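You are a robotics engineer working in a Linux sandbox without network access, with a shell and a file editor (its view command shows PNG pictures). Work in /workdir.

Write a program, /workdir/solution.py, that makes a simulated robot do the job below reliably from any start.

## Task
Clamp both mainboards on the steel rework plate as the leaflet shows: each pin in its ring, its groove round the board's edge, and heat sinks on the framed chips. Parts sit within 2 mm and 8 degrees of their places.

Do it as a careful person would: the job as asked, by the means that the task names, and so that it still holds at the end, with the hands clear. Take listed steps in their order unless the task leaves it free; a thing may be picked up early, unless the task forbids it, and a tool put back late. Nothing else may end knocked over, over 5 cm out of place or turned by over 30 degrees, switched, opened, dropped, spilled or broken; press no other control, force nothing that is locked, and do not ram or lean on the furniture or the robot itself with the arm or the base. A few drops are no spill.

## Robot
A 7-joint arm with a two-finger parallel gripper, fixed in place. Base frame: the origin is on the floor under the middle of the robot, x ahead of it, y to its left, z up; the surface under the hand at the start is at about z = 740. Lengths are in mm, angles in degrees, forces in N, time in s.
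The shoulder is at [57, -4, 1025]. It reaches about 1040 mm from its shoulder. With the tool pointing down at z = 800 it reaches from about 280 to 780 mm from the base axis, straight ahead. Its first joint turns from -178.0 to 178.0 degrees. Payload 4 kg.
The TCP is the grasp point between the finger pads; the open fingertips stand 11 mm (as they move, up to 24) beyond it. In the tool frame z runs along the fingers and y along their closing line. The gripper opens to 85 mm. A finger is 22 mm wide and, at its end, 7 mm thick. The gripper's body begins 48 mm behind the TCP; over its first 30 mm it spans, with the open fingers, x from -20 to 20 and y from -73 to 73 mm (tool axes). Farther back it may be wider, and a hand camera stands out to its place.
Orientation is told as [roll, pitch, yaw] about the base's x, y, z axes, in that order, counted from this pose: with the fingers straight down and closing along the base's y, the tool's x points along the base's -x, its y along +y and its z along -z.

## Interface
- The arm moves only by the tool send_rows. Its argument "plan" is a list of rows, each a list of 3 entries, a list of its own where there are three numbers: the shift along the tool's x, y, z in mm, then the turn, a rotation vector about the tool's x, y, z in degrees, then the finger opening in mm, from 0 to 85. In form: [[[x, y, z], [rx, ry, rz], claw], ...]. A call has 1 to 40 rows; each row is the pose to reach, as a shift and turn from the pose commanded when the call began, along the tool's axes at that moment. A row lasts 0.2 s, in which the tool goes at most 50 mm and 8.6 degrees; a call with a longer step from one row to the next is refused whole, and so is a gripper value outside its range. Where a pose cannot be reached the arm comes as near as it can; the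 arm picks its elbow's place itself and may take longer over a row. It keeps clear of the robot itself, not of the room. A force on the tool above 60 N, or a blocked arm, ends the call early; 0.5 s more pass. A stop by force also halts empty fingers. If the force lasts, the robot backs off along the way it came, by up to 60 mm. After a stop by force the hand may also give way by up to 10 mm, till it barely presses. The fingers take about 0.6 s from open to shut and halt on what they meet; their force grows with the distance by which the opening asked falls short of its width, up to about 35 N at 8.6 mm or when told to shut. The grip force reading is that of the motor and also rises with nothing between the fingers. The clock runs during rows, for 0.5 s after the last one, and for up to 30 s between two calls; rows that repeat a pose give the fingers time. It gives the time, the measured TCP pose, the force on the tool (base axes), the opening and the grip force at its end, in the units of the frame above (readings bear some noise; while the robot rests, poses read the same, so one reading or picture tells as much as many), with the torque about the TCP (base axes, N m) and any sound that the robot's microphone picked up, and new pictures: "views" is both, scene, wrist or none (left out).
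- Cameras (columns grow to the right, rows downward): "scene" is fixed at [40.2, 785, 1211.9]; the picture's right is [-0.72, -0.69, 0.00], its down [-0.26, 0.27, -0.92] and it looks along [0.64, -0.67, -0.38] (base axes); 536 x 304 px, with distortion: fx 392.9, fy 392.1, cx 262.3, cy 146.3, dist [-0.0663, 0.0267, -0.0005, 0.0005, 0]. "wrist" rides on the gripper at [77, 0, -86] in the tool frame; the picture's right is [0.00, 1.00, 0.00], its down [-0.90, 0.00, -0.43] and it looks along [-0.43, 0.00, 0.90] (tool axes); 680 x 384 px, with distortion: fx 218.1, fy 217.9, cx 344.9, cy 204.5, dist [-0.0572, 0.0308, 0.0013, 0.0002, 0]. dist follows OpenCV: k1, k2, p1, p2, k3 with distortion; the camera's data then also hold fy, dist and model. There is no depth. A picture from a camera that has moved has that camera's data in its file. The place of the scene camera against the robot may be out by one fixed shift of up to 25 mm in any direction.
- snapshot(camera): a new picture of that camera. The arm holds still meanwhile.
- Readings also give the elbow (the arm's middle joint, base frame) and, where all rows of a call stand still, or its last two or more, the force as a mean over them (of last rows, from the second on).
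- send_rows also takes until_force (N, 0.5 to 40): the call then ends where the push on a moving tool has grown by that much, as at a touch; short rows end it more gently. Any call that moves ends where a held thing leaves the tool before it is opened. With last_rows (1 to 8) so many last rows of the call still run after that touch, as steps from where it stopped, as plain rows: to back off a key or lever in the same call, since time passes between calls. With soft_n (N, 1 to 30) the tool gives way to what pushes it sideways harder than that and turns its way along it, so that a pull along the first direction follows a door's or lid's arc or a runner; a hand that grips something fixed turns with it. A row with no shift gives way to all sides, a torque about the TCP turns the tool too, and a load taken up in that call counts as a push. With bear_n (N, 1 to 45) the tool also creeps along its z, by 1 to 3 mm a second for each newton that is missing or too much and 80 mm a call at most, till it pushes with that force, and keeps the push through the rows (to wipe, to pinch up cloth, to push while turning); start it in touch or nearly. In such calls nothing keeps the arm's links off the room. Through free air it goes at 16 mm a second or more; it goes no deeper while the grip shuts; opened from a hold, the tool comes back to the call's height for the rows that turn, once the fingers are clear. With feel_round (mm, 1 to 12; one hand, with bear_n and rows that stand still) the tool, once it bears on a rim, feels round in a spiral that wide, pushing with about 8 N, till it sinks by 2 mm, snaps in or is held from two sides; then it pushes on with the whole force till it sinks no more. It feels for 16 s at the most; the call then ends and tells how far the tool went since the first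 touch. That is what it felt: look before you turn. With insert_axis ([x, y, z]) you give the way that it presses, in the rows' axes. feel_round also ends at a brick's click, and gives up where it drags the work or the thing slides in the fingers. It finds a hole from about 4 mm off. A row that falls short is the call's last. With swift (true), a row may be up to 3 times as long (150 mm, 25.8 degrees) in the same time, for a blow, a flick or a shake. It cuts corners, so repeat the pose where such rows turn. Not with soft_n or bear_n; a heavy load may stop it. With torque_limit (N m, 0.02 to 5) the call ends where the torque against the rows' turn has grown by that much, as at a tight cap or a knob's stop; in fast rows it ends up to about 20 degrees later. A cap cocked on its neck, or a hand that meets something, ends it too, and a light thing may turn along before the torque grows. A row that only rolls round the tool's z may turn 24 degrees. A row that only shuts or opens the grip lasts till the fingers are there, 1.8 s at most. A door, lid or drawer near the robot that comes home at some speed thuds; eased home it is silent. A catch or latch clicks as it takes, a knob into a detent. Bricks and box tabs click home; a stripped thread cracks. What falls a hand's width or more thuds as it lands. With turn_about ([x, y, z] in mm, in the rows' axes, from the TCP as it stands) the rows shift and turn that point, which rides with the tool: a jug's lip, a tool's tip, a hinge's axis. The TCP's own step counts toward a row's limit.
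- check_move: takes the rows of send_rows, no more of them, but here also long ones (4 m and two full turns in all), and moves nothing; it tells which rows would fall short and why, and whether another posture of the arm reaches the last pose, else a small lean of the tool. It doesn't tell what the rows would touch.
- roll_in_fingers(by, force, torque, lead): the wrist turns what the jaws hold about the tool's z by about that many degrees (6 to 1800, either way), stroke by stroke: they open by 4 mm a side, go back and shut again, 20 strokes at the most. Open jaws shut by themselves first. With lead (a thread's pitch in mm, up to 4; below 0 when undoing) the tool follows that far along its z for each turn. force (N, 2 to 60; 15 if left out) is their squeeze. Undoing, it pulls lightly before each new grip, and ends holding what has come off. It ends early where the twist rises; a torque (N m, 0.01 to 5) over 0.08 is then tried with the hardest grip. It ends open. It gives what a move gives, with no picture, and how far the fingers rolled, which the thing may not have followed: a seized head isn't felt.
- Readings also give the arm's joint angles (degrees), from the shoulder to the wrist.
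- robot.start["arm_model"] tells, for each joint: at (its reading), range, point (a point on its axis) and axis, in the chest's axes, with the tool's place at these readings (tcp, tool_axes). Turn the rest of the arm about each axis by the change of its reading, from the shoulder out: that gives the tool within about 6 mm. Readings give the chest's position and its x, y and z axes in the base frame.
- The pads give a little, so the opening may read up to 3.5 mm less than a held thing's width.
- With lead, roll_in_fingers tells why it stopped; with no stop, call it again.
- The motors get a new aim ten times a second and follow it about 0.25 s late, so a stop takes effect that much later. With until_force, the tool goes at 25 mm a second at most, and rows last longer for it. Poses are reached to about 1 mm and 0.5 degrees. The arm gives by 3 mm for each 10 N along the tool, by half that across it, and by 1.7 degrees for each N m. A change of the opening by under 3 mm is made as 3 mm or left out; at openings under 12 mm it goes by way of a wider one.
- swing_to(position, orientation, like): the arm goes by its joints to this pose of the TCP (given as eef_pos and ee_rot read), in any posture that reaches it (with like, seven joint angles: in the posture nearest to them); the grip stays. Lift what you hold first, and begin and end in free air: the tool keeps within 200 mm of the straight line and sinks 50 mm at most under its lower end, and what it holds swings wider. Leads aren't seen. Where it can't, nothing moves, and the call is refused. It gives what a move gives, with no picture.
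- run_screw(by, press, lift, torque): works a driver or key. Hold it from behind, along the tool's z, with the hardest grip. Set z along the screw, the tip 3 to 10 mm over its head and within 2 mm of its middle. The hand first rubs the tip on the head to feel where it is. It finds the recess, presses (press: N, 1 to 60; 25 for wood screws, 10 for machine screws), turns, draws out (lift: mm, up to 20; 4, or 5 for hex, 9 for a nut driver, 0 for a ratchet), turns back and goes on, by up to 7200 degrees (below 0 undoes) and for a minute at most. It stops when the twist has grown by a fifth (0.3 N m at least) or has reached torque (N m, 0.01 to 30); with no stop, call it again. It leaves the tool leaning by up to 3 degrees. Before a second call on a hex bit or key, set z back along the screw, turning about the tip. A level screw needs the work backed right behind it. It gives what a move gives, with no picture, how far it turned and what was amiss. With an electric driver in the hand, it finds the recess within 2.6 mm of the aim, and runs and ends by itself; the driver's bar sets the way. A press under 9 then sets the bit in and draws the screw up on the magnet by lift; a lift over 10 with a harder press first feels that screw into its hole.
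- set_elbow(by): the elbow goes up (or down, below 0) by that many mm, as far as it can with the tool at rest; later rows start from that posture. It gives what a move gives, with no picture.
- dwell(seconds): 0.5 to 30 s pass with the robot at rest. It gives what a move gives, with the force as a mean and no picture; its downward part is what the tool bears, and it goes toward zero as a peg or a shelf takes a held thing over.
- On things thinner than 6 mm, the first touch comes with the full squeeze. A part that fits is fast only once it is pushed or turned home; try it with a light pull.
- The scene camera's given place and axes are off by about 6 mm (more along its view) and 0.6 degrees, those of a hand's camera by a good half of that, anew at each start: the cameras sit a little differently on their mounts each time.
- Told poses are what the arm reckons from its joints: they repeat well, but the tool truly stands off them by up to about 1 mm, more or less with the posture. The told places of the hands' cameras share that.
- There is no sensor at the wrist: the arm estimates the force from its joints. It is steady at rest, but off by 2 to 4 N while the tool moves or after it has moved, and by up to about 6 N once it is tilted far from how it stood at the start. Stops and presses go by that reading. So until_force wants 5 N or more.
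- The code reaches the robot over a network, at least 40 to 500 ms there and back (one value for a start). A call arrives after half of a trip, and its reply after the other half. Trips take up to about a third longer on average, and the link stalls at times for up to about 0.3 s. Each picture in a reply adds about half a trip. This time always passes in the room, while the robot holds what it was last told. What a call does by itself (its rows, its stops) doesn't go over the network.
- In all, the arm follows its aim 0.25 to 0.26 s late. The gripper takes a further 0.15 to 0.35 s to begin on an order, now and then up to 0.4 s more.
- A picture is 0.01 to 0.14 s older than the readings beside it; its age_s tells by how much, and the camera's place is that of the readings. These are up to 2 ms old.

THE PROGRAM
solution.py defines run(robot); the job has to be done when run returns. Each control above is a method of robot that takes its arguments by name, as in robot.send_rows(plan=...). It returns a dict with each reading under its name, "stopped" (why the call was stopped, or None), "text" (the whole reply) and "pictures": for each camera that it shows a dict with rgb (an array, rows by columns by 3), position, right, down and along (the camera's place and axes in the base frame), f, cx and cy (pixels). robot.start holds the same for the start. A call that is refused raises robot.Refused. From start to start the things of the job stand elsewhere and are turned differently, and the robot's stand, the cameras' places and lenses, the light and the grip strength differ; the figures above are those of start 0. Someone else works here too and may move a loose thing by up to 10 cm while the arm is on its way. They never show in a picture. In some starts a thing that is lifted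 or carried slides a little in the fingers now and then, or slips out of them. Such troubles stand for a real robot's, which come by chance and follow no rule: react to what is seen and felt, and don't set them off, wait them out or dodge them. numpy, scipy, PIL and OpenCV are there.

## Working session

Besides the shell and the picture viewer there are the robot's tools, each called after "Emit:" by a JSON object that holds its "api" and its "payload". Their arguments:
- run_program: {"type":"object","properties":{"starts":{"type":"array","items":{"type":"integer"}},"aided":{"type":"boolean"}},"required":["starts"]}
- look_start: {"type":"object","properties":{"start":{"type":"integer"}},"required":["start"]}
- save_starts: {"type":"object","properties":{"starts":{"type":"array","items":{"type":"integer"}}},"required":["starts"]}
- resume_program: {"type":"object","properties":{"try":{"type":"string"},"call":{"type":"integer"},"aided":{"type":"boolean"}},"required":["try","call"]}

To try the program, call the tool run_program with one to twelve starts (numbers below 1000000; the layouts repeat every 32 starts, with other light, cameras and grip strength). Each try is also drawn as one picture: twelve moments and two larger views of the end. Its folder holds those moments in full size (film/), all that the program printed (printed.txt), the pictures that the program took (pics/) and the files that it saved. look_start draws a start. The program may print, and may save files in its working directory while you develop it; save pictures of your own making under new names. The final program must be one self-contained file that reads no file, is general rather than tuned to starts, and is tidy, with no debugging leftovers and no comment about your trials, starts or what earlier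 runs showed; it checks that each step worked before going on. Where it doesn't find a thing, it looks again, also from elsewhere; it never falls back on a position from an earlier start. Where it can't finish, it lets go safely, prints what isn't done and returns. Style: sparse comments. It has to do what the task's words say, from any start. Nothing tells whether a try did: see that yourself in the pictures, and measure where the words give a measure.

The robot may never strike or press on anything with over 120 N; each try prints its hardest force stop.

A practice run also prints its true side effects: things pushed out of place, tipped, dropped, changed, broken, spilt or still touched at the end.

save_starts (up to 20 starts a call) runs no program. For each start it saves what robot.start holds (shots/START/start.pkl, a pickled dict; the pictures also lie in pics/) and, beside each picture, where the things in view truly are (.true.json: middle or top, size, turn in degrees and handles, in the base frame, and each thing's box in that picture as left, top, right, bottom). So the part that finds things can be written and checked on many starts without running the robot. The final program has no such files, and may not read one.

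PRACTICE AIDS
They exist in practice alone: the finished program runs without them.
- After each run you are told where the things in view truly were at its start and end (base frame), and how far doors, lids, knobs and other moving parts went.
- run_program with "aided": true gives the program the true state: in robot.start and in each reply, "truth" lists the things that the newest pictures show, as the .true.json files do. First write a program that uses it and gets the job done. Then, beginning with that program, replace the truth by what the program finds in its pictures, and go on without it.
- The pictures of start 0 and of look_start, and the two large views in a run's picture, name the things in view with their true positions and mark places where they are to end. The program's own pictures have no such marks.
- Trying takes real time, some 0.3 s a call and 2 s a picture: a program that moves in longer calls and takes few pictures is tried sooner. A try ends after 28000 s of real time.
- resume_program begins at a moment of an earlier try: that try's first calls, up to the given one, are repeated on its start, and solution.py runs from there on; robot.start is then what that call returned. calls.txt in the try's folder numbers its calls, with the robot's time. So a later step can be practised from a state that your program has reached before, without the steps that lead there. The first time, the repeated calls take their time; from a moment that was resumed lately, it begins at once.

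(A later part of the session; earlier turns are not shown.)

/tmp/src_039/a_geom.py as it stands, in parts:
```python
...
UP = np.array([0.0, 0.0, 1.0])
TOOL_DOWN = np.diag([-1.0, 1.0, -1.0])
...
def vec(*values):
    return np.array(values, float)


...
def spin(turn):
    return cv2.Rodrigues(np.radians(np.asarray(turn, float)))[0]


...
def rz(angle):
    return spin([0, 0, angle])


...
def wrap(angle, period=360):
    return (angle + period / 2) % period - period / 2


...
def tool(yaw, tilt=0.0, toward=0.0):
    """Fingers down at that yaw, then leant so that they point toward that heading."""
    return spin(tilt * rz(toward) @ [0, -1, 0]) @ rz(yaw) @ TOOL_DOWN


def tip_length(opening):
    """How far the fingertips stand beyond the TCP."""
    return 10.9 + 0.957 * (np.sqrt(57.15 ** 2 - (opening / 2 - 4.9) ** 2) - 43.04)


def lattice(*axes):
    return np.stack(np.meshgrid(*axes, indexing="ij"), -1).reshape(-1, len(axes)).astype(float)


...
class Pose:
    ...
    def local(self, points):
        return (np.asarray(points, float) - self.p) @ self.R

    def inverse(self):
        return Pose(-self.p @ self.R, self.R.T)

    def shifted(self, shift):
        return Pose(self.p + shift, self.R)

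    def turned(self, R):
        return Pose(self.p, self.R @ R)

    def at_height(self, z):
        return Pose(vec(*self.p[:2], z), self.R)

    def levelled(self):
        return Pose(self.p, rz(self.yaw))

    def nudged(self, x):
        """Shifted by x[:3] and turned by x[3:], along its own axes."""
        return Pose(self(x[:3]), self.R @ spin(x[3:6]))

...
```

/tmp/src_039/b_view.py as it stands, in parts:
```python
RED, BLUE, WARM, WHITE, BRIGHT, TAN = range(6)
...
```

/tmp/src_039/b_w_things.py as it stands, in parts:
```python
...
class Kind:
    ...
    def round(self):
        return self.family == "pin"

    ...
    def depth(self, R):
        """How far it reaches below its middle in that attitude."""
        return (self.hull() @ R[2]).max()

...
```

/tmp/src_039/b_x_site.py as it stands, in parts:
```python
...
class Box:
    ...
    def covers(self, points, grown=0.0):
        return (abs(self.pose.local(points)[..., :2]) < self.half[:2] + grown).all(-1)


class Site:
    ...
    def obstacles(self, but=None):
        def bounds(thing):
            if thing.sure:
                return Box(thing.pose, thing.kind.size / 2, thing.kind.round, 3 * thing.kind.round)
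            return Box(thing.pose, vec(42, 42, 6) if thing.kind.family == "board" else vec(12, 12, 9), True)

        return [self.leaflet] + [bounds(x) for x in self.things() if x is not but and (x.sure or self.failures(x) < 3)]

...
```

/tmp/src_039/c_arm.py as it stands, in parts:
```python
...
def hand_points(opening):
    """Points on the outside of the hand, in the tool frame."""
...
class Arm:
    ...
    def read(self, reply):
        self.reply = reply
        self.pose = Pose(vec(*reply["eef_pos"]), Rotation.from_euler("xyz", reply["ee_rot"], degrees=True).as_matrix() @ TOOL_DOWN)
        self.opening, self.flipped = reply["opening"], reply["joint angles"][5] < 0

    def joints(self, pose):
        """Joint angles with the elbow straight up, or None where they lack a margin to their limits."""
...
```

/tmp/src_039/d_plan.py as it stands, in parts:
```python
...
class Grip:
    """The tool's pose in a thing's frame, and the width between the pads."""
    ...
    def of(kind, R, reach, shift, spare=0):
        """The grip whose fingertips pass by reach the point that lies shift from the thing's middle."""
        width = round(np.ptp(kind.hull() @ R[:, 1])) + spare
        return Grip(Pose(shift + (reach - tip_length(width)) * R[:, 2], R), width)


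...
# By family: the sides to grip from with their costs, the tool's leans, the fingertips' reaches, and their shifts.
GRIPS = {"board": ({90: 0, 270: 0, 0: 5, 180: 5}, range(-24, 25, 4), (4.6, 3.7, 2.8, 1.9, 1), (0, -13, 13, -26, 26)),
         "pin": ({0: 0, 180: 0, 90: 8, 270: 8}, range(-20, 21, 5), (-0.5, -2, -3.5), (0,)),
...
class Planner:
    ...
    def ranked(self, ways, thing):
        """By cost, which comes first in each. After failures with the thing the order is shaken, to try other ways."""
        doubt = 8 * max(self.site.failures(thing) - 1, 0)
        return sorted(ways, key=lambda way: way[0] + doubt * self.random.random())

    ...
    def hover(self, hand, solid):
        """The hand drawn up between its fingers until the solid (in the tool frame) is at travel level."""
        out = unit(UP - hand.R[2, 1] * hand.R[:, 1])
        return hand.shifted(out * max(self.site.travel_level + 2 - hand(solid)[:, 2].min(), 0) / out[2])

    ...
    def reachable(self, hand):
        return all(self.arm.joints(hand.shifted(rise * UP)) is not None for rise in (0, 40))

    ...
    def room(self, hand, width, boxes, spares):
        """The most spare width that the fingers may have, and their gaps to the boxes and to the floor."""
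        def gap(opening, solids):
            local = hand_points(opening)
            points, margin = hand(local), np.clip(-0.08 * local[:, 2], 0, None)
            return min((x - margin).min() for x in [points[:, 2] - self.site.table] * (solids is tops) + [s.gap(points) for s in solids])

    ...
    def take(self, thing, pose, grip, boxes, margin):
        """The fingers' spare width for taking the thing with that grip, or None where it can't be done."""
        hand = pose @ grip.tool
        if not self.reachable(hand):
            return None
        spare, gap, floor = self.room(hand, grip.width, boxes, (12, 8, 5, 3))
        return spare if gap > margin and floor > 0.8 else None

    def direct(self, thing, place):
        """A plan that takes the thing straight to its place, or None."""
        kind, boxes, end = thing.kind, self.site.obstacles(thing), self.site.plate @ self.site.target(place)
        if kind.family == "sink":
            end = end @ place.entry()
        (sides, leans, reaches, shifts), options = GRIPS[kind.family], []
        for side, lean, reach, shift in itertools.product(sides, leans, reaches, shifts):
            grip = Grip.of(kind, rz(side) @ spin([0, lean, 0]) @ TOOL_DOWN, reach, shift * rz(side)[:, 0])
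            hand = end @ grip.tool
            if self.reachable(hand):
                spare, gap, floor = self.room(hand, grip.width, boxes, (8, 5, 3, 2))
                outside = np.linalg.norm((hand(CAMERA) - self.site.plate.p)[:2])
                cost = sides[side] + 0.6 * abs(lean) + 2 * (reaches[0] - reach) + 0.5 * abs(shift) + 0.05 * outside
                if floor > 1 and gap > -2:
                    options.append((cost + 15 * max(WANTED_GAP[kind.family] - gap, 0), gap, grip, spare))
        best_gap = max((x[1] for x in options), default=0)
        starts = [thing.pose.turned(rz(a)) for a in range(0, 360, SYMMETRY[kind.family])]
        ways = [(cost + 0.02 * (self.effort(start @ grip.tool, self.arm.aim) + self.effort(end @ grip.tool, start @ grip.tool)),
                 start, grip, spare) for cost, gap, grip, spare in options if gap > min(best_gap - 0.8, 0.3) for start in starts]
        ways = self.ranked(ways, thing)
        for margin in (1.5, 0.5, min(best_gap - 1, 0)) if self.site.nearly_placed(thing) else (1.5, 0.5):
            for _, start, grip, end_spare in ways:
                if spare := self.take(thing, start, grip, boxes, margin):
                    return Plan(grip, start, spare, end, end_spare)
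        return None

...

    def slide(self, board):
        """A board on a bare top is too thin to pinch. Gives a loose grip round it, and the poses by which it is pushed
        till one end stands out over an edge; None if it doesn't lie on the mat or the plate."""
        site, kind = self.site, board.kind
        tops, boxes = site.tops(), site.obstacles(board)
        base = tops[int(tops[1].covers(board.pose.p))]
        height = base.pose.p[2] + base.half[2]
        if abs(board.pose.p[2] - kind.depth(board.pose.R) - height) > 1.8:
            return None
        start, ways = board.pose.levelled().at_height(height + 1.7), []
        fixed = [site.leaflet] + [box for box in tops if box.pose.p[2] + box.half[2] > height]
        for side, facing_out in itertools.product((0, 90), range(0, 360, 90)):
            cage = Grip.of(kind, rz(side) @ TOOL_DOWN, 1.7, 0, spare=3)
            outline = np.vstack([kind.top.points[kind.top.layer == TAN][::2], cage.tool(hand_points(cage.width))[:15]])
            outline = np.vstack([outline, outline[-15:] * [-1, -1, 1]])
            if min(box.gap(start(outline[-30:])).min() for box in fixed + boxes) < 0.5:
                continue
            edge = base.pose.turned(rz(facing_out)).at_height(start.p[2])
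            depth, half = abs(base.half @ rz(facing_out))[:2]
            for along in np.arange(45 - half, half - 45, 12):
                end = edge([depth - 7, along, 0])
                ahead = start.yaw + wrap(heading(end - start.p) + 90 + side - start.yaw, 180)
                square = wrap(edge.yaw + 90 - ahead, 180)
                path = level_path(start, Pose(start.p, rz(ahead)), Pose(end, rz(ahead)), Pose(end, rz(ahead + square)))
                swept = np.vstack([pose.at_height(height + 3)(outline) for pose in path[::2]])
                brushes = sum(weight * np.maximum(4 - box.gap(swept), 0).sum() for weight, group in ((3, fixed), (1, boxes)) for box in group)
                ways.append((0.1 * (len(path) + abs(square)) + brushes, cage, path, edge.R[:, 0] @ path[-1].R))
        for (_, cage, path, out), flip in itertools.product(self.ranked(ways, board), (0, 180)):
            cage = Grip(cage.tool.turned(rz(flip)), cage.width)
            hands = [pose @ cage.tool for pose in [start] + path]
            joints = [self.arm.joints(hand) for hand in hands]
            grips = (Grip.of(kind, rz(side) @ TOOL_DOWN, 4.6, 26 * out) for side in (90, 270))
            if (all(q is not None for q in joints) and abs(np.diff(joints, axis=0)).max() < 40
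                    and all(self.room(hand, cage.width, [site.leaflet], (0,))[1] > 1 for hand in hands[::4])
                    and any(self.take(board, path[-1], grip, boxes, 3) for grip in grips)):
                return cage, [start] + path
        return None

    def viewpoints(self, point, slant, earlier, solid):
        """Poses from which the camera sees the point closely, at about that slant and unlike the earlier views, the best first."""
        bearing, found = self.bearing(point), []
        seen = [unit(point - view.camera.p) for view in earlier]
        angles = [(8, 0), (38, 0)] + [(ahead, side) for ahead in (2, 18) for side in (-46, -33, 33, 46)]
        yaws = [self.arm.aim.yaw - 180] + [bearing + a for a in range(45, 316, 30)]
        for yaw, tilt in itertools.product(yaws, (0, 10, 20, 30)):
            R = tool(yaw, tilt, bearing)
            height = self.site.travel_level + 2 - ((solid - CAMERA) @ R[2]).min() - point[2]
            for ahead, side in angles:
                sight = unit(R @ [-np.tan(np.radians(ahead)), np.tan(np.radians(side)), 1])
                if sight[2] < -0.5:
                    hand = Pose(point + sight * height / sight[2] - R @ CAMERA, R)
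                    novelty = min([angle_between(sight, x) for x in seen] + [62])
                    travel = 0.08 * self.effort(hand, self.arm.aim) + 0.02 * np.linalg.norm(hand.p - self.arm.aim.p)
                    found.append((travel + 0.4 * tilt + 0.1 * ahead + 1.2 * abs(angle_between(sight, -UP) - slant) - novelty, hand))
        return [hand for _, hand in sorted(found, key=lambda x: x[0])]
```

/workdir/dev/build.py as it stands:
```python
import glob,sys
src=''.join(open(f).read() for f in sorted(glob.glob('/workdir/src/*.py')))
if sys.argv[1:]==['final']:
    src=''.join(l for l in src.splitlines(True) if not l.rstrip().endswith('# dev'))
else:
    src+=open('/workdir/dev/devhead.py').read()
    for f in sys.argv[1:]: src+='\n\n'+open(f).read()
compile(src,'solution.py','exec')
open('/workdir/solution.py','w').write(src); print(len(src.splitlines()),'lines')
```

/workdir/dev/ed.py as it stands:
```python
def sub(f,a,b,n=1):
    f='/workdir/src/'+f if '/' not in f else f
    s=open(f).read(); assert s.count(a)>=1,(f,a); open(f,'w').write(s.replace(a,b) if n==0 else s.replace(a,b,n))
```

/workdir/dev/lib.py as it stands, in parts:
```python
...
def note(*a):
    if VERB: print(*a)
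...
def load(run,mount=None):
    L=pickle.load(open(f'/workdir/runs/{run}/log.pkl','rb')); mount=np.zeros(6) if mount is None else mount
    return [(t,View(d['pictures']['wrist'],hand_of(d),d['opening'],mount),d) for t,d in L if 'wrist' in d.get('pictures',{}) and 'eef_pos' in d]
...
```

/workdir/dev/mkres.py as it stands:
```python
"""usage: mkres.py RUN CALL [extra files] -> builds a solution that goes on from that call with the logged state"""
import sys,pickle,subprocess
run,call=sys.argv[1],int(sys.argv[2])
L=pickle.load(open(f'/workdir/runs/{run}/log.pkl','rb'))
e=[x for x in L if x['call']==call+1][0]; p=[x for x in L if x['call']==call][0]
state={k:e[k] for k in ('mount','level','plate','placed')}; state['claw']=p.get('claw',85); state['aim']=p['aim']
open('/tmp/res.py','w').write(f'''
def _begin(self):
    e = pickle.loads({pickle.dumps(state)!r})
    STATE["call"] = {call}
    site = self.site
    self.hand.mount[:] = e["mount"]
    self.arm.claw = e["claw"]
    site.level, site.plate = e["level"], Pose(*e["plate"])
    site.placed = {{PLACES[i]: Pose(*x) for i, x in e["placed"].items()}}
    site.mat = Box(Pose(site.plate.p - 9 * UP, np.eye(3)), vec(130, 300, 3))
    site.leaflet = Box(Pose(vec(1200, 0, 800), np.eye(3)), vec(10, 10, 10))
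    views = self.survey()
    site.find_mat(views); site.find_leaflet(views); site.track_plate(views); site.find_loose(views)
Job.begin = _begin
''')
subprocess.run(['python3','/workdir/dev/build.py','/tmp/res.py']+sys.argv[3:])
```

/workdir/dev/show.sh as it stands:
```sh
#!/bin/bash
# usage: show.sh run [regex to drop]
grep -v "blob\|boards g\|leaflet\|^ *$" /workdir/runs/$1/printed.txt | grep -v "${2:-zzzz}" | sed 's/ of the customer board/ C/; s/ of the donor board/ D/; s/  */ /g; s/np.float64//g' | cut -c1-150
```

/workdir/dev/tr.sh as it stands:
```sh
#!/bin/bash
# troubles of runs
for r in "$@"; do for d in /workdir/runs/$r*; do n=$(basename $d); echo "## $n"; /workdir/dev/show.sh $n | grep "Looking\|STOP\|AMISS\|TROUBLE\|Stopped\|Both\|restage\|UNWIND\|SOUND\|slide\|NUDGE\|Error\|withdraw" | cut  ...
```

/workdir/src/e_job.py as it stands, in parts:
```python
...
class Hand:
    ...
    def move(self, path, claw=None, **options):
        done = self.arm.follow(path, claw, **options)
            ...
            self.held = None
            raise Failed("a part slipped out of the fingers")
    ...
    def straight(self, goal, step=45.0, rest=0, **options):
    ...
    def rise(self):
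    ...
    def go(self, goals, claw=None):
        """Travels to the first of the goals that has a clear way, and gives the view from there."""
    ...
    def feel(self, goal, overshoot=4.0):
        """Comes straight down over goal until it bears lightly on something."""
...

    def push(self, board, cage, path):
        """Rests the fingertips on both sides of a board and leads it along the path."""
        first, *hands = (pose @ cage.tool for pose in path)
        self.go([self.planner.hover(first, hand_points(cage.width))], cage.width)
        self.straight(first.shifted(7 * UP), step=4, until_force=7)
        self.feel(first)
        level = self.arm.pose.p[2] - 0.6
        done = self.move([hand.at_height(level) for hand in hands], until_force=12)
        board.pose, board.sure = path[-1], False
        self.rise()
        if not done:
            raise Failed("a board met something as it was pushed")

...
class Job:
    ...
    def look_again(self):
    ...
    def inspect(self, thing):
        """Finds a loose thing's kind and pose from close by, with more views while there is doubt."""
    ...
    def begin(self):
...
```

```bash
cd /workdir && cat > /tmp/exp.py <<'E'
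def _truth(job):
    job.hand.move([job.arm.aim], until_force=15, look=True)
    for t in job.arm.reply.get("truth") or ():
        if "donor" in str(t.get("name")): return Pose(vec(*t["centre"]), rz(t["yaw"]))
def _work(self):
    self.begin()
    site, hand, arm = self.site, self.hand, self.arm
    board = [x for x in site.loose if x.kind.family == "board"][0]
    for name, lean, press, radius, angle, run in (("a", 25, 0.3, 60, 60, 20), ("b", 15, 0.3, 60, 50, 20), ("c", 25, 0.3, 35, 70, 20), ("d", 20, 0.8, 45, 60, 30), ("e", 20, 0.0, 45, 60, 30)):
        self.inspect(board)
        width, ways = 26, []
        for flipb, sign, f in itertools.product((0, 180), (1, -1), (0, 180)):
            frame = board.pose.turned(rz(flipb))
            R = spin([-lean, 0, 0]) @ rz(90 + f) @ TOOL_DOWN
            pts = hand_points(width)[:15] @ R.T
            low = pts[pts[:, 2] < pts[:, 2].min() + 2]
            grip = Pose(vec(0, -35 - low[:, 1].max(), -1.7 - pts[:, 2].min()), R)
            path = [frame.shifted(-3 * frame.R[:, 1]), frame]
            for _ in range(int(np.radians(angle) * radius / 3)):
                path.append(path[-1].nudged([0, 3, 0, 0, 0, sign * np.degrees(3 / radius)]))
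            for _ in range(run // 3):
                path.append(path[-1].nudged([0, 3, 0, 0, 0, 0]))
            q = [arm.joints(x @ grip) for x in path]
            if all(x is not None for x in q) and abs(np.diff(q, axis=0)).max() < 30 and self.planner.reachable(path[0] @ grip):
                ways.append((np.linalg.norm((path[-1].p - vec(540, 170, 0))[:2]), grip, path))
        _, grip, path = min(ways, key=lambda x: x[0])
        goal = path[0] @ grip
        hand.go([self.planner.hover(goal, hand_points(width))], width)
        hand.straight(goal.shifted(7 * UP), step=4, until_force=7)
        hand.feel(goal)
        z = arm.pose.p[2]
        note("EXP", name, "touch %.2f" % (z - goal.p[2]), "opening", arm.opening, len(path), path[0].p, path[-1].p)
        for i in range(0, len(path), 10):
            done = hand.move([(x @ grip).at_height(z - press) for x in path[i:i + 10]], until_force=20)
            F = arm.reply["force"]
            t = _truth(self)
            e = (arm.pose @ grip.inverse()).inverse() @ t if t else None
            note("EXP    ", done, F, "z %.1f" % (arm.pose.p[2] - z), e and (e.p[:2].round(0), round(wrap(e.yaw, 180))))
        hand.rise()
        t = _truth(self)
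        board.pose, board.sure = t or path[-1], False
Job.work = _work
E
python3 dev/mkres.py 041_start105 176 /tmp/exp.py; grep -n "def level_path" -B3 -A12 src/a_geom.py; grep -n "def nudged" -A4 src/a_geom.py
```

```text
1851 lines
137-
138-
139-
140:def level_path(*stops):
141-    """Level poses through the stops, about 5 mm or degrees apart, without the first."""
142-    path = []
143-    for a, b in zip(stops, stops[1:]):
144-        turn = wrap(b.yaw - a.yaw)
145-        n = 1 + int(np.linalg.norm(b.p - a.p) + abs(turn)) // 5
146-        path += [Pose(a.p + t * (b.p - a.p), rz(a.yaw + t * turn)) for t in np.arange(1, n + 1) / n]
147-    return path
126:    def nudged(self, x):
127-        """Shifted by x[:3] and turned by x[3:], along its own axes."""
128-        return Pose(self(x[:3]), self.R @ spin(x[3:6]))
129-
130-    @property
```

Emit:
{"api": "resume_program", "payload": {"try": "041_start105", "call": 176, "aided": true}}

```text
start 105: the program ran to its end; ended at 737 s after 81 calls; force stops 0; side effects: none; picture: runs/046_start105/film.png
truly, at the start (base frame, mm): customer mainboard middle [665.0, 135.0, 756.0], turned -90.0 degrees; donor mainboard middle [665.0, 230.0, 756.0], turned -90.0 degrees; steel rework plate middle [608.0, -6.0, 753.0], turned 172.0 degrees; red clamp pin middle [672.0, -138.0, 754.0], turned 83.0 degrees; red clamp pin middle [737.0, -245.0, 754.0], turned 153.0 degrees; blue clamp pin middle [461.0, -360.0, 754.0], turned 22.0 degrees; blue clamp pin middle [614.0, -315.0, 754.0], turned 44.0 degrees; yellow clamp pin middle [676.0, -262.0, 754.0], turned 60.0 degrees; red clamp pin middle [504.0, -385.0, 747.0], turned 179.0 degrees; red clamp pin middle [656.0, -226.0, 754.0], turned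 44.0 degrees; blue clamp pin middle [719.0, -139.0, 754.0], turned 63.0 degrees; blue clamp pin middle [476.0, -302.0, 754.0], turned 28.0 degrees; large heat sink middle [739.0, 135.0, 751.0], turned 145.0 degrees; small heat sink middle [375.0, -61.0, 745.0], turned 135.0 degrees; large heat sink middle [600.0, 287.0, 751.0], turned 3.0 degrees; small heat sink middle [478.0, 286.0, 751.0], turned -19.0 degrees
truly, at the end (base frame, mm): customer mainboard middle [663.0, -14.0, 758.0], turned 172.0 degrees; donor mainboard middle [549.0, 184.0, 748.0], turned -143.0 degrees; steel rework plate middle [608.0, -6.0, 753.0], turned 172.0 degrees; red clamp pin middle [672.0, -138.0, 754.0], turned 83.0 degrees; red clamp pin middle [737.0, -245.0, 754.0], turned 153.0 degrees; blue clamp pin middle [461.0, -360.0, 754.0], turned 22.0 degrees; blue clamp pin middle [614.0, -315.0, 754.0], turned 44.0 degrees; yellow clamp pin middle [676.0, -262.0, 754.0], turned 60.0 degrees; red clamp pin middle [504.0, -385.0, 747.0], turned 179.0 degrees; red clamp pin middle [656.0, -226.0, 754.0], turned 44.0 degrees; blue clamp pin middle [719.0, -139.0, 754.0], turned 63.0 degrees; blue clamp pin middle [476.0, -302.0, 754.0], turned 28.0 degrees; large heat sink middle [739.0, 135.0, 751.0], turned 145.0 degrees; small heat sink middle [375.0, -61.0, 745.0], turned 135.0 degrees; large heat sink middle [535.0, 237.0, 751.0], turned 6.0 degrees; small heat sink middle [478.0, 286.0, 751.0], turned -19.0 degrees
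```

```bash
cd /workdir && dev/show.sh 046_start105 "plate moved\|held share\|blob\|feel\|board green" | cut -c1-130 | head -40
```

```text
[187 587] EXP a touch 0.20 opening 26.5 28 [532.15 136.57 747.18] [519.1 211.61 747.18]
[189 591] EXP True [2.7, -2.3, 2.7] z 1.2 (array([ 3., -20.]), 21)
[191 594] EXP True [0.7, -3.7, 3.9] z 2.2 (array([ 13., -37.]), 49)
[193 598] EXP True [-1.8, -3.8, 2.9] z 1.1 (array([ 17., -55.]), 55)
[202 621] EXP b touch 0.55 opening 26.5 25 [518.29 156.79 747.18] [582.42 131.92 747.18]
[204 624] EXP True [-3.5, 2.1, 2.4] z 0.1 (array([-5., 5.]), -3)
[206 628] EXP True [-4.6, 0.9, 3.7] z -0.2 (array([-2., 2.]), -21)
[208 630] EXP True [-5.3, 0.7, 3.7] z -0.1 (array([ 2., -0.]), -22)
[217 652] EXP c touch 0.50 opening 25.8 22 [583.91 129.8 747.18] [559.48 181.56 747.18]
[219 656] EXP True [2.3, -0.6, 2.6] z 1.0 (array([ 2., -18.]), 36)
[221 660] EXP True [-0.6, -4.7, 3.0] z 0.9 (array([ 16., -34.]), 60)
[223 661] EXP True [-0.1, -3.4, 2.1] z 1.1 (array([ 16., -36.]), 59)
[232 684] EXP d touch 0.23 opening 26.5 27 [575.23 144.25 747.18] [551.65 213.34 747.18]
[234 688] EXP True [2.7, -2.4, 2.1] z 0.1 (array([ 3., -1.]), 17)
[236 691] EXP True [-0.1, -4.0, 5.4] z 0.8 (array([ -1., -10.]), 38)
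[238 694] EXP True [0.5, -4.7, 3.2] z 1.1 (array([ -1., -28.]), 38)
[248 720] EXP e touch 9.43 opening 26.5 27 [545.24 187.7 747.18] [544.62 114.7 747.18]
[250 724] EXP True [-1.1, 1.4, 0.4] z 0.2 (array([ 5., -22.]), 30)
[252 728] EXP True [0.0, 1.9, 1.0] z 0.0 (array([ 20., -46.]), 57)
[254 730] EXP True [1.2, 1.7, 1.1] z -0.3 (array([ 19., -67.]), 57)
Both boards are clamped and all heat sinks are in place.
[257 736] END
```

```bash
cd /workdir && for f in $(grep -l "   slide \[" runs/*/printed.txt | grep -v "04[1-6]_"); do echo "## $f"; grep -h "  board g\|   slide \[\|gripped 4\|gripped 7\|gripped 6" $f | cut -c1-130 | sed 's/np.float64//g' | grep -A2 -B1 "slide \[" | head -12; done
```

```text
## runs/029_start28/printed.txt
[41 122]    board grey [(0.26), (0.61), (0.3)] [554.11 346.79 747.35] yaw -68.0 tilt 0.3 share 0.86
[44 132]    slide [-6.   15.   23.67] [450.08 341.05 747.67] -89.4594898223877 26
[55 163]    board grey [(0.15), (0.16), (0.14)] [448.96 344.65 744.08] yaw -177.8 tilt 1.5 share 0.1
[62 189]    board grey [(0.28), (0.77), (0.34)] [553.68 346.26 747.7 ] yaw -69.0 tilt 0.2 share 0.85
[65 200]    slide [-6.   15.   23.67] [450.08 341.05 747.67] -89.4594898223877 26
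[80 240]    board grey [(0.26), (0.53), (0.35)] [555.51 346.56 747.78] yaw -70.5 tilt 0.4 share 0.82
[83 250]    slide [-6.   15.   23.67] [450.08 341.05 747.67] -89.4594898223877 27
[94 281]    board grey [(0.15), (0.14), (0.14)] [448.83 341.37 758.1 ] yaw -178.2 tilt 0.4 share 0.0
[101 307]    board grey [(0.28), (0.61), (0.3)] [545.91 345.07 747.8 ] yaw -72.5 tilt 0.2 share 0.86
[104 318]    slide [-6.   15.   23.67] [450.19 329.05 747.67] -89.4594898223877 24
[115 349]    board grey [(0.15), (0.13), (0.14)] [450.38 325.32 748.93] yaw 106.0 tilt 0.2 share 0.0
[122 375]    board grey [(0.27), (0.69), (0.3)] [518.87 339.91 747.88] yaw -74.5 tilt 0.2 share 0.80
## runs/030_start28/printed.txt
[41 122]    board grey [(0.28), (0.54), (0.33)] [554.09 346.93 747.26] yaw -68.2 tilt 0.4 share 0.75
[44 133]    slide [-6.   17.   23.66] [449.9  360.05 747.67] -89.45948982238771 52
[56 168]    board grey [(0.13), (0.13), (0.15)] [448.51 357.74 744.33] yaw -177.7 tilt 0.6 share 0.1
[63 190]    board grey [(0.25), (0.58), (0.33)] [554.49 347.82 747.56] yaw -46.5 tilt 0.1 share 0.81
[66 201]    slide [-6.   17.   23.66] [449.9  360.05 747.67] -89.45948982238771 47
[78 235]    board grey [(0.14), (0.14), (0.13)] [443.64 359.35 744.1 ] yaw 2.2 tilt 1.1 share 0.11
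[85 258]    board grey [(0.26), (0.54), (0.34)] [553.5  348.96 747.66] yaw -31.3 tilt 0.1 share 0.81
[88 268]    slide [-6.   17.   23.66] [450.01 348.05 747.67] -89.45948982238771 46
[103 308]    board grey [(0.29), (0.61), (0.33)] [550.98 350.16 747.79] yaw -12.1 tilt 0.2 share 0.8
[106 319]    slide [-6.   17.   23.66] [450.01 348.05 747.67] -89.45948982238771 43
[118 352]    board grey [(0.14), (0.14), (0.12)] [448.47 351.88 744.52] yaw -177.3 tilt 3.0 share 0.
[125 375]    board grey [(0.25), (0.55), (0.36)] [548.14 350.57 747.76] yaw 1.2 tilt 0.1 share 0.92
## runs/031_start28/printed.txt
[41 122]    board grey [(0.27), (0.69), (0.3)] [554.2  346.64 747.89] yaw -68.0 tilt 0.3 share 0.66
[44 133]    slide [ 0.    0.   13.58] [448.96 348.12 747.67] -89.48383575677875 29
[53 162]    board grey [(0.16), (0.23), (0.18)] [459.01 352.11 747.64] yaw -35.5 tilt 0.7 share 0.23
[60 188]    board grey [(0.24), (0.6), (0.31)] [469.39 345.   747.74] yaw -35.2 tilt 0.2 share 0.78
[63 199]    slide [ 0.    0.   13.58] [448.96 348.12 747.67] -89.48383575677875 21
[72 228]    board grey [(0.27), (0.42), (0.21)] [460.06 340.08 747.65] yaw -70.9 tilt 0.2 share 0.71
[72 228]    slide [ 0.    0.   13.58] [449.07 336.12 747.67] -89.48383575677875 9
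[81 257]    board grey [(0.26), (0.46), (0.24)] [459.05 339.51 747.74] yaw -70.8 tilt 0.2 share 0.69
[81 257]    slide [ 0.    0.   13.58] [449.07 336.12 747.67] -89.48383575677875 9
[92 296]    board grey [(0.29), (0.54), (0.3)] [458.93 339.67 747.45] yaw -70.9 tilt 0.6 share 0.65
[92 296]    slide [ 0.    0.   19.39] [448.53 396.12 747.67] -89.48383575677873 17
[101 327]    board grey [(0.18), (0.21), (0.18)] [448.29 402.2  743.29] yaw -177.5 tilt 1.2 share 0.
## runs/039_start96/printed.txt
[30 103]    board grey [(0.25), (0.53), (0.33)] [619.63 317.82 747.55] yaw -55.3 tilt 0.3 share 0.79
[30 103]    slide [ 0.    0.   13.58] [450.   328.5  747.38] -90.00000000000003 44
[43 146]    board grey [(0.26), (0.63), (0.3)] [575.7  318.49 747.41] yaw -56.8 tilt 0.6 share 0.70
[43 146]    slide [ 0.    0.   13.58] [450.   328.5  747.38] -89.99999999999999 36
[52 180]    board grey [(0.16), (0.2), (0.17)] [452.2  317.67 747.03] yaw 53.5 tilt 0.9 share 0.25
[59 199]    board grey [(0.2), (0.55), (0.31)] [478.05 333.   747.32] yaw -36.1 tilt 0.2 share 0.76
[62 211]    slide [ 0.    0.   19.39] [450.   412.5  747.38] -89.99999999999997 29
[75 246]    board grey [(0.21), (0.57), (0.28)] [464.03 361.21 747.7 ] yaw -47.3 tilt 0.3 share 0.77
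[78 258]    slide [ 0.    0.   13.58] [450.   364.5  747.38] -90.0 19
[87 284]    board grey [(0.21), (0.21), (0.17)] [450.13 359.05 747.06] yaw -86.1 tilt 0.2 share 0.27
[94 303]    board grey [(0.24), (0.57), (0.27)] [450.46 351.63 747.43] yaw -86.5 tilt 0.1 share 0.70
```

```bash
cd /workdir && dev/show.sh 045_start105 | grep "board green" | cut -c1-110; python3 - <<'E'
exec(open('dev/lib.py').read())
L=pickle.load(open('runs/045_start105/log.pkl','rb'))
for e in L:
    if e['call'] in (188,189,191,192,194,195,233,237,240,243,246,277,281,284,290):
        t=[t for t in e.get('truth') or () if 'donor' in t['name']]
        print(e['call'],e['eef_pos'],e['ee_rot'],e['force'],e['opening'],t and (t[0]['centre'],t[0]['yaw'],t[0]['tilt']))
print(t)
E
```

```text
[183 571] board green [(0.28), (0.66), (0.38)] [530.07 138.84 747.03] yaw -137.2 tilt 0.2 share 0.89
[206 622] board green [(0.29), (0.7), (0.35)] [512.77 155.21 746.72] yaw -137.4 tilt 0.3 share 0.86
[228 662] board green [(0.25), (0.59), (0.3)] [500.09 169.86 746.99] yaw -138.7 tilt 0.2 share 0.61
[251 702] board green [(0.25), (0.53), (0.3)] [582.51 162.28 747.18] yaw -142.0 tilt 0.3 share 0.93
[273 742] board green [(0.29), (0.56), (0.35)] [572.85 172.79 746.93] yaw -141.8 tilt 0.2 share 0.91
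[295 778] board green [(0.27), (0.49), (0.32)] [553.82 197.43 746.87] yaw -141.8 tilt 0.2 share 0.88
188 [527.8, 140.9, 757.9] [0.1, 0.0, 43.0] [-0.5, 0.1, 4.5] 80.2 ([531.0, 137.0, 748.0], -137.0, 0)
189 [527.8, 140.9, 757.9] [0.1, 0.0, 43.0] [-0.6, 0.0, 4.6] 80.2 ([531.0, 137.0, 748.0], -137.0, 0)
191 [523.9, 145.1, 758.6] [-0.4, 0.0, 43.0] [1.6, -1.8, 1.9] 80.2 ([531.0, 137.0, 748.0], -137.0, 0)
192 [523.9, 145.1, 758.6] [-0.4, 0.0, 43.0] [1.7, -1.8, 2.0] 80.2 ([531.0, 137.0, 748.0], -137.0, 0)
194 [520.1, 149.6, 758.8] [-0.4, 0.0, 43.0] [1.2, -2.3, 2.8] 80.2 ([529.0, 139.0, 748.0], -137.0, 0)
195 [520.0, 149.6, 758.8] [-0.4, 0.0, 43.0] [1.2, -2.3, 2.8] 80.2 ([529.0, 139.0, 748.0], -137.0, 0)
233 [468.3, 206.1, 769.7] [0.0, -0.1, -48.8] [-0.6, -0.4, 3.3] 0.0 ([584.0, 161.0, 748.0], -142.0, 0)
237 [471.9, 201.9, 769.7] [-0.1, -0.1, -48.8] [-0.5, 0.4, -0.9] 0.0 ([584.0, 161.0, 748.0], -142.0, 0)
240 [476.4, 196.9, 769.8] [-0.1, -0.1, -48.8] [-1.2, 0.1, -1.1] 0.0 ([584.0, 161.0, 748.0], -142.0, 0)
243 [481.3, 191.6, 769.6] [0.0, 0.0, -48.7] [-0.8, 0.3, -1.4] 0.0 ([584.0, 161.0, 748.0], -142.0, 0)
246 [488.9, 182.3, 769.6] [-0.1, 0.1, -48.6] [-3.3, 0.2, 1.3] 0.0 ([584.0, 161.0, 748.0], -142.0, 0)
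277 [595.7, 143.9, 771.6] [0.0, 25.0, 128.2] [-0.1, -0.4, 4.4] 0.0 ([574.0, 172.0, 748.0], -142.0, 0)
281 [592.6, 148.2, 771.5] [0.1, 25.1, 128.2] [2.5, -2.6, 2.4] 0.0 ([572.0, 175.0, 748.0], -142.0, 0)
284 [588.6, 153.3, 771.6] [0.1, 24.9, 128.2] [1.4, -1.0, -1.0] 0.0 ([568.0, 180.0, 748.0], -142.0, 0)
290 [575.7, 168.3, 771.4] [0.1, 25.0, 128.2] [1.1, -1.8, -0.8] 0.0 ([555.0, 196.0, 748.0], -142.0, 0)
[{'name': 'donor mainboard', 'centre': [555.0, 196.0, 748.0], 'size': [46.0, 70.0, 3.0], 'yaw': -142.0, 'tilt': 0, 'foot_top_z': [746.0, 749.0]}]
```

```bash
cd /workdir && cat > /tmp/exp.py <<'E'
def _truth(job):
    job.hand.move([job.arm.aim], until_force=15, look=True)
    for t in job.arm.reply.get("truth") or ():
        if "donor" in str(t.get("name")): return Pose(vec(*t["centre"]), rz(t["yaw"]))
def _work(self):
    self.begin()
    site, hand, arm = self.site, self.hand, self.arm
    board = [x for x in site.loose if x.kind.family == "board"][0]
    for edge, lean, press, radius, length in ((0, 0, 0.8, 1e5, 60), (90, 0, 0.8, 75, 60), (0, 20, 0.8, 1e5, 60), (90, 20, 0.8, 75, 60), (90, 10, 1.5, 75, 60), (0, 10, 1.5, 1e5, 60), (90, 30, 0.4, 75, 60), (0, 30, 0.4, 1e5, 60)):
        for _ in range(2):
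            try:
                self.inspect(board); break
            except Failed:
                self.look_again(); board = [x for x in site.loose if x.kind.family == "board"][0]
        width, back, ways = (26, 54)[edge > 0], (35, 23)[edge > 0], []
        for flipb, sign, f in itertools.product((0, 180), (1, -1), (0, 180)):
            frame = board.pose.turned(rz(flipb + edge))
            R = spin([-lean, 0, 0]) @ rz(90 + f) @ TOOL_DOWN
            pts = hand_points(width)[:15] @ R.T
            grip = Pose(vec(0, -back - pts[pts[:, 2] < pts[:, 2].min() + 3, 1].max() - 1, -1.7 - pts[:, 2].min()), R)
            path = [frame.shifted(-3 * frame.R[:, 1]), frame]
            for _ in range(length // 3):
                path.append(path[-1].nudged([0, 3, 0, 0, 0, sign * np.degrees(3 / radius)]))
            q = [arm.joints(x @ grip) for x in path]
            if all(x is not None for x in q) and abs(np.diff(q, axis=0)).max() < 30 and self.planner.reachable(path[0] @ grip):
                ways.append((np.linalg.norm((path[-1].p - vec(540, 170, 0))[:2]), grip, path))
        _, grip, path = min(ways, key=lambda x: x[0])
        goal = path[0] @ grip
        hand.go([self.planner.hover(goal, hand_points(width))], width)
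        hand.straight(goal.shifted(7 * UP), step=4, until_force=7)
        hand.feel(goal)
        z = arm.pose.p[2]
        note("EXP", edge, lean, press, "touch %.2f" % (z - goal.p[2]), path[0].p, path[-1].p)
        for i in range(0, len(path), 11):
            done = hand.move([(x @ grip).at_height(z - press) for x in path[i:i + 11]], until_force=20)
            F = arm.reply["force"]
            t = _truth(self)
            e = (arm.pose @ grip.inverse()).inverse() @ t if t else None
            note("EXP    ", done, F, "z %.1f" % (arm.pose.p[2] - z), e and (e.p[:2].round(0), round(wrap(e.yaw + edge, 180))))
        hand.rise()
        t = _truth(self)
        board.pose, board.sure = t or path[-1], False
Job.work = _work
E
python3 dev/mkres.py 041_start105 176 /tmp/exp.py
```

```text
1852 lines
```

Emit:
{"api": "resume_program", "payload": {"try": "041_start105", "call": 176, "aided": true}}

```text
start 105: the program ran to its end; ended at 819 s after 109 calls; force stops 0; side effects: none; picture: runs/047_start105/film.png
truly, at the start (base frame, mm): customer mainboard middle [665.0, 135.0, 756.0], turned -90.0 degrees; donor mainboard middle [665.0, 230.0, 756.0], turned -90.0 degrees; steel rework plate middle [608.0, -6.0, 753.0], turned 172.0 degrees; red clamp pin middle [672.0, -138.0, 754.0], turned 83.0 degrees; red clamp pin middle [737.0, -245.0, 754.0], turned 153.0 degrees; blue clamp pin middle [461.0, -360.0, 754.0], turned 22.0 degrees; blue clamp pin middle [614.0, -315.0, 754.0], turned 44.0 degrees; yellow clamp pin middle [676.0, -262.0, 754.0], turned 60.0 degrees; red clamp pin middle [504.0, -385.0, 747.0], turned 179.0 degrees; red clamp pin middle [656.0, -226.0, 754.0], turned 44.0 degrees; blue clamp pin middle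 [719.0, -139.0, 754.0], turned 63.0 degrees; blue clamp pin middle [476.0, -302.0, 754.0], turned 28.0 degrees; large heat sink middle [739.0, 135.0, 751.0], turned 145.0 degrees; small heat sink middle [375.0, -61.0, 745.0], turned 135.0 degrees; large heat sink middle [600.0, 287.0, 751.0], turned 3.0 degrees; small heat sink middle [478.0, 286.0, 751.0], turned -19.0 degrees
truly, at the end (base frame, mm): customer mainboard middle [664.0, -14.0, 758.0], turned 172.0 degrees; donor mainboard middle [569.0, 194.0, 748.0], turned 177.0 degrees; steel rework plate middle [608.0, -6.0, 753.0], turned 172.0 degrees; red clamp pin middle [672.0, -138.0, 754.0], turned 83.0 degrees; red clamp pin middle [737.0, -245.0, 754.0], turned 153.0 degrees; blue clamp pin middle [461.0, -360.0, 754.0], turned 22.0 degrees; blue clamp pin middle [614.0, -315.0, 754.0], turned 44.0 degrees; yellow clamp pin middle [676.0, -262.0, 754.0], turned 60.0 degrees; red clamp pin middle [504.0, -385.0, 747.0], turned 179.0 degrees; red clamp pin middle [656.0, -226.0, 754.0], turned 44.0 degrees; blue clamp pin middle [719.0, -139.0, 754.0], turned 63.0 degrees; blue clamp pin middle [476.0, -302.0, 754.0], turned 28.0 degrees; large heat sink middle [739.0, 135.0, 751.0], turned 145.0 degrees; small heat sink middle [375.0, -61.0, 745.0], turned 135.0 degrees; large heat sink middle [603.0, 187.0, 751.0], turned 15.0 degrees; small heat sink middle [478.0, 286.0, 751.0], turned -19.0 degrees
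```

```bash
cd /workdir && dev/show.sh 047_start105 "plate moved\|held share\|blob\|feel\|board green" | cut -c1-110 | head -40
```

```text
[187 587] EXP 0 0 0.8 touch -0.43 [532.19 136.6 747.18] [489.37 182.81 747.18]
[189 590] EXP True [2.2, -2.7, 1.8] z 0.3 (array([-0., -0.]), 0)
[191 594] EXP True [2.6, -2.8, 2.2] z 0.4 (array([ 1., -0.]), 0)
[200 618] EXP 90 0 0.8 touch -0.13 [484.55 183.3 747.18] [541.26 206.34 747.18]
[202 622] EXP True [-4.0, -2.4, 3.7] z 0.2 (array([5., 2.]), -1)
[204 625] EXP True [-2.5, -1.0, 2.8] z 0.2 (array([ 6., -5.]), 19)
[213 650] EXP 0 20 0.8 touch 1.23 [533.24 205.77 747.18] [551.05 145.34 747.18]
[215 653] EXP True [-1.8, 4.9, 3.6] z -0.1 (array([-1., 2.]), 0)
[217 657] EXP True [-2.2, 3.2, 3.9] z 0.0 (array([-0., 2.]), 0)
[226 681] EXP 90 20 0.8 touch 0.61 [548.15 142.46 747.18] [597.13 179.17 747.18]
[228 685] EXP True [-2.8, -0.8, 1.9] z 0.0 (array([-3., 2.]), -1)
[230 688] EXP True [-4.3, -2.8, 1.9] z -0.1 (array([-4., -6.]), -19)
[239 711] EXP 90 10 1.5 touch 0.32 [592.47 179.5 747.18] [535.81 156.34 747.18]
[241 715] EXP True [3.1, 2.0, 3.1] z 0.1 (array([1., 1.]), 0)
[243 718] EXP True [4.0, 0.1, 3.0] z 0.1 (array([5., 0.]), 0)
[252 741] EXP 0 10 1.5 touch 0.07 [532.18 159.13 747.18] [535.19 222.06 747.18]
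[254 745] EXP True [-1.5, -5.9, 3.4] z -0.1 (array([0., 0.]), 0)
[256 749] EXP True [-0.4, -5.0, 3.6] z 0.2 (array([2., 0.]), 0)
[265 772] EXP 90 30 0.4 touch 0.87 [531.85 224.24 747.18] [588.02 199.9 747.18]
[267 776] EXP True [-4.0, 2.5, 3.5] z 1.1 (array([ 2., -13.]), 17)
[269 780] EXP True [-3.5, 3.2, 3.8] z 1.1 (array([ 2., -26.]), 48)
[278 804] EXP 0 30 0.4 touch 1.57 [567.81 222.67 747.18] [567.99 159.67 747.18]
[280 808] EXP True [-0.5, 4.5, 6.2] z 1.0 (array([ -1., -21.]), 1)
[282 812] EXP True [-1.6, 5.2, 7.2] z 1.6 (array([ -1., -34.]), -4)
Both boards are clamped and all heat sinks are in place.
[285 819] END
```

```bash
cd /workdir && grep -n "def turned" -A3 src/a_geom.py && python3 - <<'E'
exec(open('dev/ed.py').read())
import re
s=open('src/d_plan.py').read()
a=s.index('    def slide(self, board):'); b=s.index('    def viewpoints(')
s=s[:a]+'''    def slide(self, board):
        """A board on a bare top is too thin to pinch, so it is pushed till one end stands out over an edge of the mat or the plate.
        Gives the fingers' place behind it and its path, a curve that squares it to that edge or the straight run there; or None."""
        site, kind = self.site, board.kind
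        tops, boxes = site.tops(), site.obstacles(board)
        base = tops[int(tops[1].covers(board.pose.p))]
        height = base.pose.p[2] + base.half[2]
        if abs(board.pose.p[2] - kind.depth(board.pose.R) - height) > 1.8:
            return None
        start, ways = board.pose.levelled().at_height(height + 1.7), []
        fixed = [site.leaflet] + [box for box in tops if box.pose.p[2] + box.half[2] > height]
        outline = kind.top.points[kind.top.layer == TAN][::2]
        for side, facing in itertools.product(range(0, 360, 90), repeat=2):
            ahead, edge = rz(side)[:, 0], base.pose.turned(rz(facing))
            (deep, wide, _), brink = abs(kind.size @ rz(side)), abs(base.half @ rz(facing))[0] - 7
            pusher = Grip(Pose((tip_length(wide - 16) - 1.7) * UP - (deep / 2 + 10) * ahead, rz(side) @ TOOL_DOWN), round(wide - 16))
            tips = pusher.tool(lattice([-11, 0, 14], wide / 2 * vec(-1, 1), [tip_length(pusher.width) - 2]))
            skew = wrap(edge.yaw + 90 - start.yaw, 180)
            if wide > deep:
                path = curve(start, ahead * np.clip(1.6 * abs(skew), 30, 56), np.clip(skew, -35, 35))
                end = Pose(path[-1].p + (brink - edge.local(path[-1].p)[0]) * edge.R[:, 0], rz(start.yaw + skew))
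            elif (slant := edge.R[:, 0] @ start.R @ ahead) > 0.96 and (run := brink - edge.local(start.p)[0]) > 2:
                path = curve(start, ahead * run / slant, 0)
                end = path[-1]
            else:
                continue
            if base.covers(path[-1].p, -5) and min(box.gap(start(tips)).min() for box in fixed + boxes) > 0.5:
                later = curve(end, end.local(path[-1].p), 0)
                swept = np.vstack([pose(np.vstack([outline, tips])) for pose in path[::3]] + [pose(outline) for pose in later[::3]]) + 2 * UP
                brushes = sum(weight * np.maximum(4 - box.gap(swept), 0).sum() for weight, group in ((3, fixed), (1, boxes)) for box in group)
                cost = 0.1 * (len(path) + len(later)) + 0.2 * abs(wrap(end.yaw - path[-1].yaw)) + 5 * (wide > deep) + brushes
                ways.append((cost, pusher, [start.nudged([*-3 * ahead, 0, 0, 0])] + path, end, np.round(edge.R[:, 0] @ end.R)))
        for (_, pusher, path, end, out), flip in itertools.product(self.ranked(ways, board), (0, 180)):
            hands = [pose @ pusher.tool.turned(rz(flip)) for pose in path]
            joints = [self.arm.joints(hand) for hand in hands]
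            grips = (Grip.of(kind, rz(side) @ TOOL_DOWN, 4.6, 26 * out) for side in (90, 270))
            if (all(q is not None for q in joints) and abs(np.diff(joints, axis=0)).max() < 40
                    and all(self.room(hand, pusher.width, [site.leaflet], (0,))[1] > 1 for hand in hands[::4])
                    and any(self.take(board, end, grip, boxes, 3) for grip in grips)):
                return Grip(pusher.tool.turned(rz(flip)), pusher.width), path
        return None

'''+s[b:]
open('src/d_plan.py','w').write(s)
s=open('src/a_geom.py').read()
a=s.index('def level_path')
s=s[:a].rstrip('\n')+'''


def curve(start, shift, turn):
    """Poses about 3 mm apart from start on, which go by shift along their own axes while they turn evenly."""
    path, n = [start], 1 + int(np.linalg.norm(shift) / 3)
    for _ in range(n):
        path.append(path[-1].nudged(np.r_[shift, 0, 0, turn] / n))
    return path
'''
open('src/a_geom.py','w').write(s)
sub('d_plan.py','(4.6, 3.7, 2.8, 1.9, 1)','(4.6, 3.7)')
sub('d_plan.py','''            grip = Grip.of(kind, rz(side) @ spin([0, lean, 0]) @ TOOL_DOWN, reach, shift * rz(side)[:, 0])
''','''            corner = 9 * abs(np.tan(np.radians(lean))) * (kind.family == "board")  # a leaning fingertip's corner reaches deeper
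            grip = Grip.of(kind, rz(side) @ spin([0, lean, 0]) @ TOOL_DOWN, reach - corner, shift * rz(side)[:, 0])
''')
sub('e_job.py','''    def push(self, board, cage, path):
        """Rests the fingertips on both sides of a board and leads it along the path."""
        first, *hands = (pose @ cage.tool for pose in path)
        self.go([self.planner.hover(first, hand_points(cage.width))], cage.width)
        self.straight(first.shifted(7 * UP), step=4, until_force=7)
        self.feel(first)
        level = self.arm.pose.p[2] - 0.6
        done = self.move([hand.at_height(level) for hand in hands], until_force=12)
''','''    def push(self, board, pusher, path):
        """Bears down behind a board, so that the fingertips can't ride over its edge, and pushes it with their narrow sides."""
        hands = [pose @ pusher.tool for pose in path]
        self.go([self.planner.hover(hands[0], hand_points(pusher.width))], pusher.width)
        self.straight(hands[0].shifted(7 * UP), step=4, until_force=7)
        self.feel(hands[0])
        done = self.move([hand.at_height(self.arm.pose.p[2] - 1.3) for hand in hands], until_force=16)
''')
E
grep -n "level_path" src/*; python3 dev/mkres.py 041_start105 40
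```

```text
117:    def turned(self, R):
118-        return Pose(self.p, self.R @ R)
119-
120-    def at_height(self, z):
1808 lines
```

Emit:
{"api": "resume_program", "payload": {"try": "041_start105", "call": 40}}

```text
start 105: the program ran to its end; ended at 820 s after 317 calls; force stops 0; side effects: none; picture: runs/048_start105/film.png
truly, at the start (base frame, mm): customer mainboard middle [665.0, 135.0, 756.0], turned -90.0 degrees; donor mainboard middle [665.0, 230.0, 756.0], turned -90.0 degrees; steel rework plate middle [608.0, -6.0, 753.0], turned 172.0 degrees; red clamp pin middle [672.0, -138.0, 754.0], turned 83.0 degrees; red clamp pin middle [737.0, -245.0, 754.0], turned 153.0 degrees; blue clamp pin middle [461.0, -360.0, 754.0], turned 22.0 degrees; blue clamp pin middle [614.0, -315.0, 754.0], turned 44.0 degrees; yellow clamp pin middle [676.0, -262.0, 754.0], turned 60.0 degrees; red clamp pin middle [504.0, -385.0, 747.0], turned 179.0 degrees; red clamp pin middle [656.0, -226.0, 754.0], turned 44.0 degrees; blue clamp pin middle [719.0, -139.0, 754.0], turned 63.0 degrees; blue clamp pin middle [476.0, -302.0, 754.0], turned 28.0 degrees; large heat sink middle [739.0, 135.0, 751.0], turned 145.0 degrees; small heat sink middle [375.0, -61.0, 745.0], turned 135.0 degrees; large heat sink middle [600.0, 287.0, 751.0], turned 3.0 degrees; small heat sink middle [478.0, 286.0, 751.0], turned -19.0 degrees
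truly, at the end (base frame, mm): customer mainboard middle [668.0, -14.0, 758.0], turned 172.0 degrees; donor mainboard middle [557.0, 1.0, 758.0], turned 172.0 degrees; steel rework plate middle [612.0, -7.0, 753.0], turned 172.0 degrees; red clamp pin middle [668.0, -54.0, 760.0], turned 91.0 degrees; red clamp pin middle [546.0, -37.0, 760.0], turned -169.0 degrees; blue clamp pin middle [584.0, -3.0, 760.0], turned 14.0 degrees; blue clamp pin middle [695.0, -19.0, 760.0], turned 36.0 degrees; yellow clamp pin middle [638.0, -26.0, 760.0], turned 67.0 degrees; red clamp pin middle [568.0, 39.0, 760.0], turned -36.0 degrees; red clamp pin middle [669.0, 26.0, 760.0], turned 65.0 degrees; blue clamp pin middle [642.0, 5.0, 760.0], turned 55.0 degrees; blue clamp pin middle [529.0, -1.0, 760.0], turned 51.0 degrees; large heat sink middle [672.0, -29.0, 763.0], turned -8.0 degrees; small heat sink middle [663.0, 7.0, 763.0], turned 172.0 degrees; large heat sink middle [555.0, 17.0, 763.0], turned -8.0 degrees; small heat sink middle [547.0, -18.0, 763.0], turned -7.0 degrees
```

```bash
cd /workdir && dev/show.sh 048_start105 "plate moved\|held share\|blob\|feel\|gauge\|audit" | cut -c1-130 | head -24;  dev/tr.sh 048
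```

```text
[44 146] == donor board green 46.0 [600.83 97.88 754.48] False
[47 155] board green [(0.4), (0.45), (0.3)] [601.07 100.41 750.43] yaw -143.8 tilt 4.5 share 0.90
[47 155] == donor board green 46.0 [601.07 100.41 750.43] True
[47 155] slide [-33. 0. 18.45] [549.14 81.88 747.18] -178.77456240067374 21
Looking again: a board met something as it was pushed.
[57 184] == donor board green 46.0 [567.18 84.26 754.48] False
[60 192] board green [(0.32), (0.45), (0.31)] [567.52 92.28 750.89] yaw -166.9 tilt 5.5 share 0.83
[60 192] == donor board green 46.0 [567.52 92.28 750.89] True
[60 192] plan [ 0. 1.29 18.47] yaw 103 12 8
[63 204] gripped 45.9 19.7 [ 0.22 0.29 -1.22]
Looking again: a part slipped out of the fingers.
[68 214] STOP stopped in row 3: the held thing left the tool; the commanded pose is now the measured one
Looking again: the hand is caught.
[73 226] == donor board green 46.0 [553.73 3.19 754.48] False
[76 233] board green [(0.34), (0.62)] [553.65 2.4 758.5 ] yaw 170.2 tilt 3.1 share 0.95
[76 233] == donor board green 46.0 [553.65 2.4 758.5 ] True
[76 233] plan [ 0. 0. 16.99] yaw 80 12 8
[79 242] gripped 46.2 19.2 [ 0.41 -0.17 -0.42]
[89 260] == yellow pin C yellow 15.0 [ 675.5 -259.5 753.48] False
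[91 264] upright yellow [ 676.22 -260.35 753.2 ] dz -0.28 share 0.85 coloured 1.00
[91 264] == yellow pin C yellow 15.0 [ 676.22 -260.35 753.48] True
[91 264] plan [ 0. 0. 24.85] yaw -15 12 8
[92 267] in sight 0.54
[94 271] gripped 15.0 18.7 [-0.1 0.08 -0.28]
## 048_start105
[47 155] slide [-33. 0. 18.45] [549.14 81.88 747.18] -178.77456240067374 21
Looking again: a board met something as it was pushed.
Looking again: a part slipped out of the fingers.
[68 214] STOP stopped in row 3: the held thing left the tool; the commanded pose is now th
Looking again: the hand is caught.
[242 554] restage [18.92 0. 10.92] slants 30 45 end tilt 15 [ 506.5 -337. 755.15]
Looking again: no red pin is where one was seen.
[253 586] restage [17.88 0. 15.01] slants 40 45 end tilt 5 [ 476.5 -337. 754.1]
Both boards are clamped and all heat sinks are in place.
```

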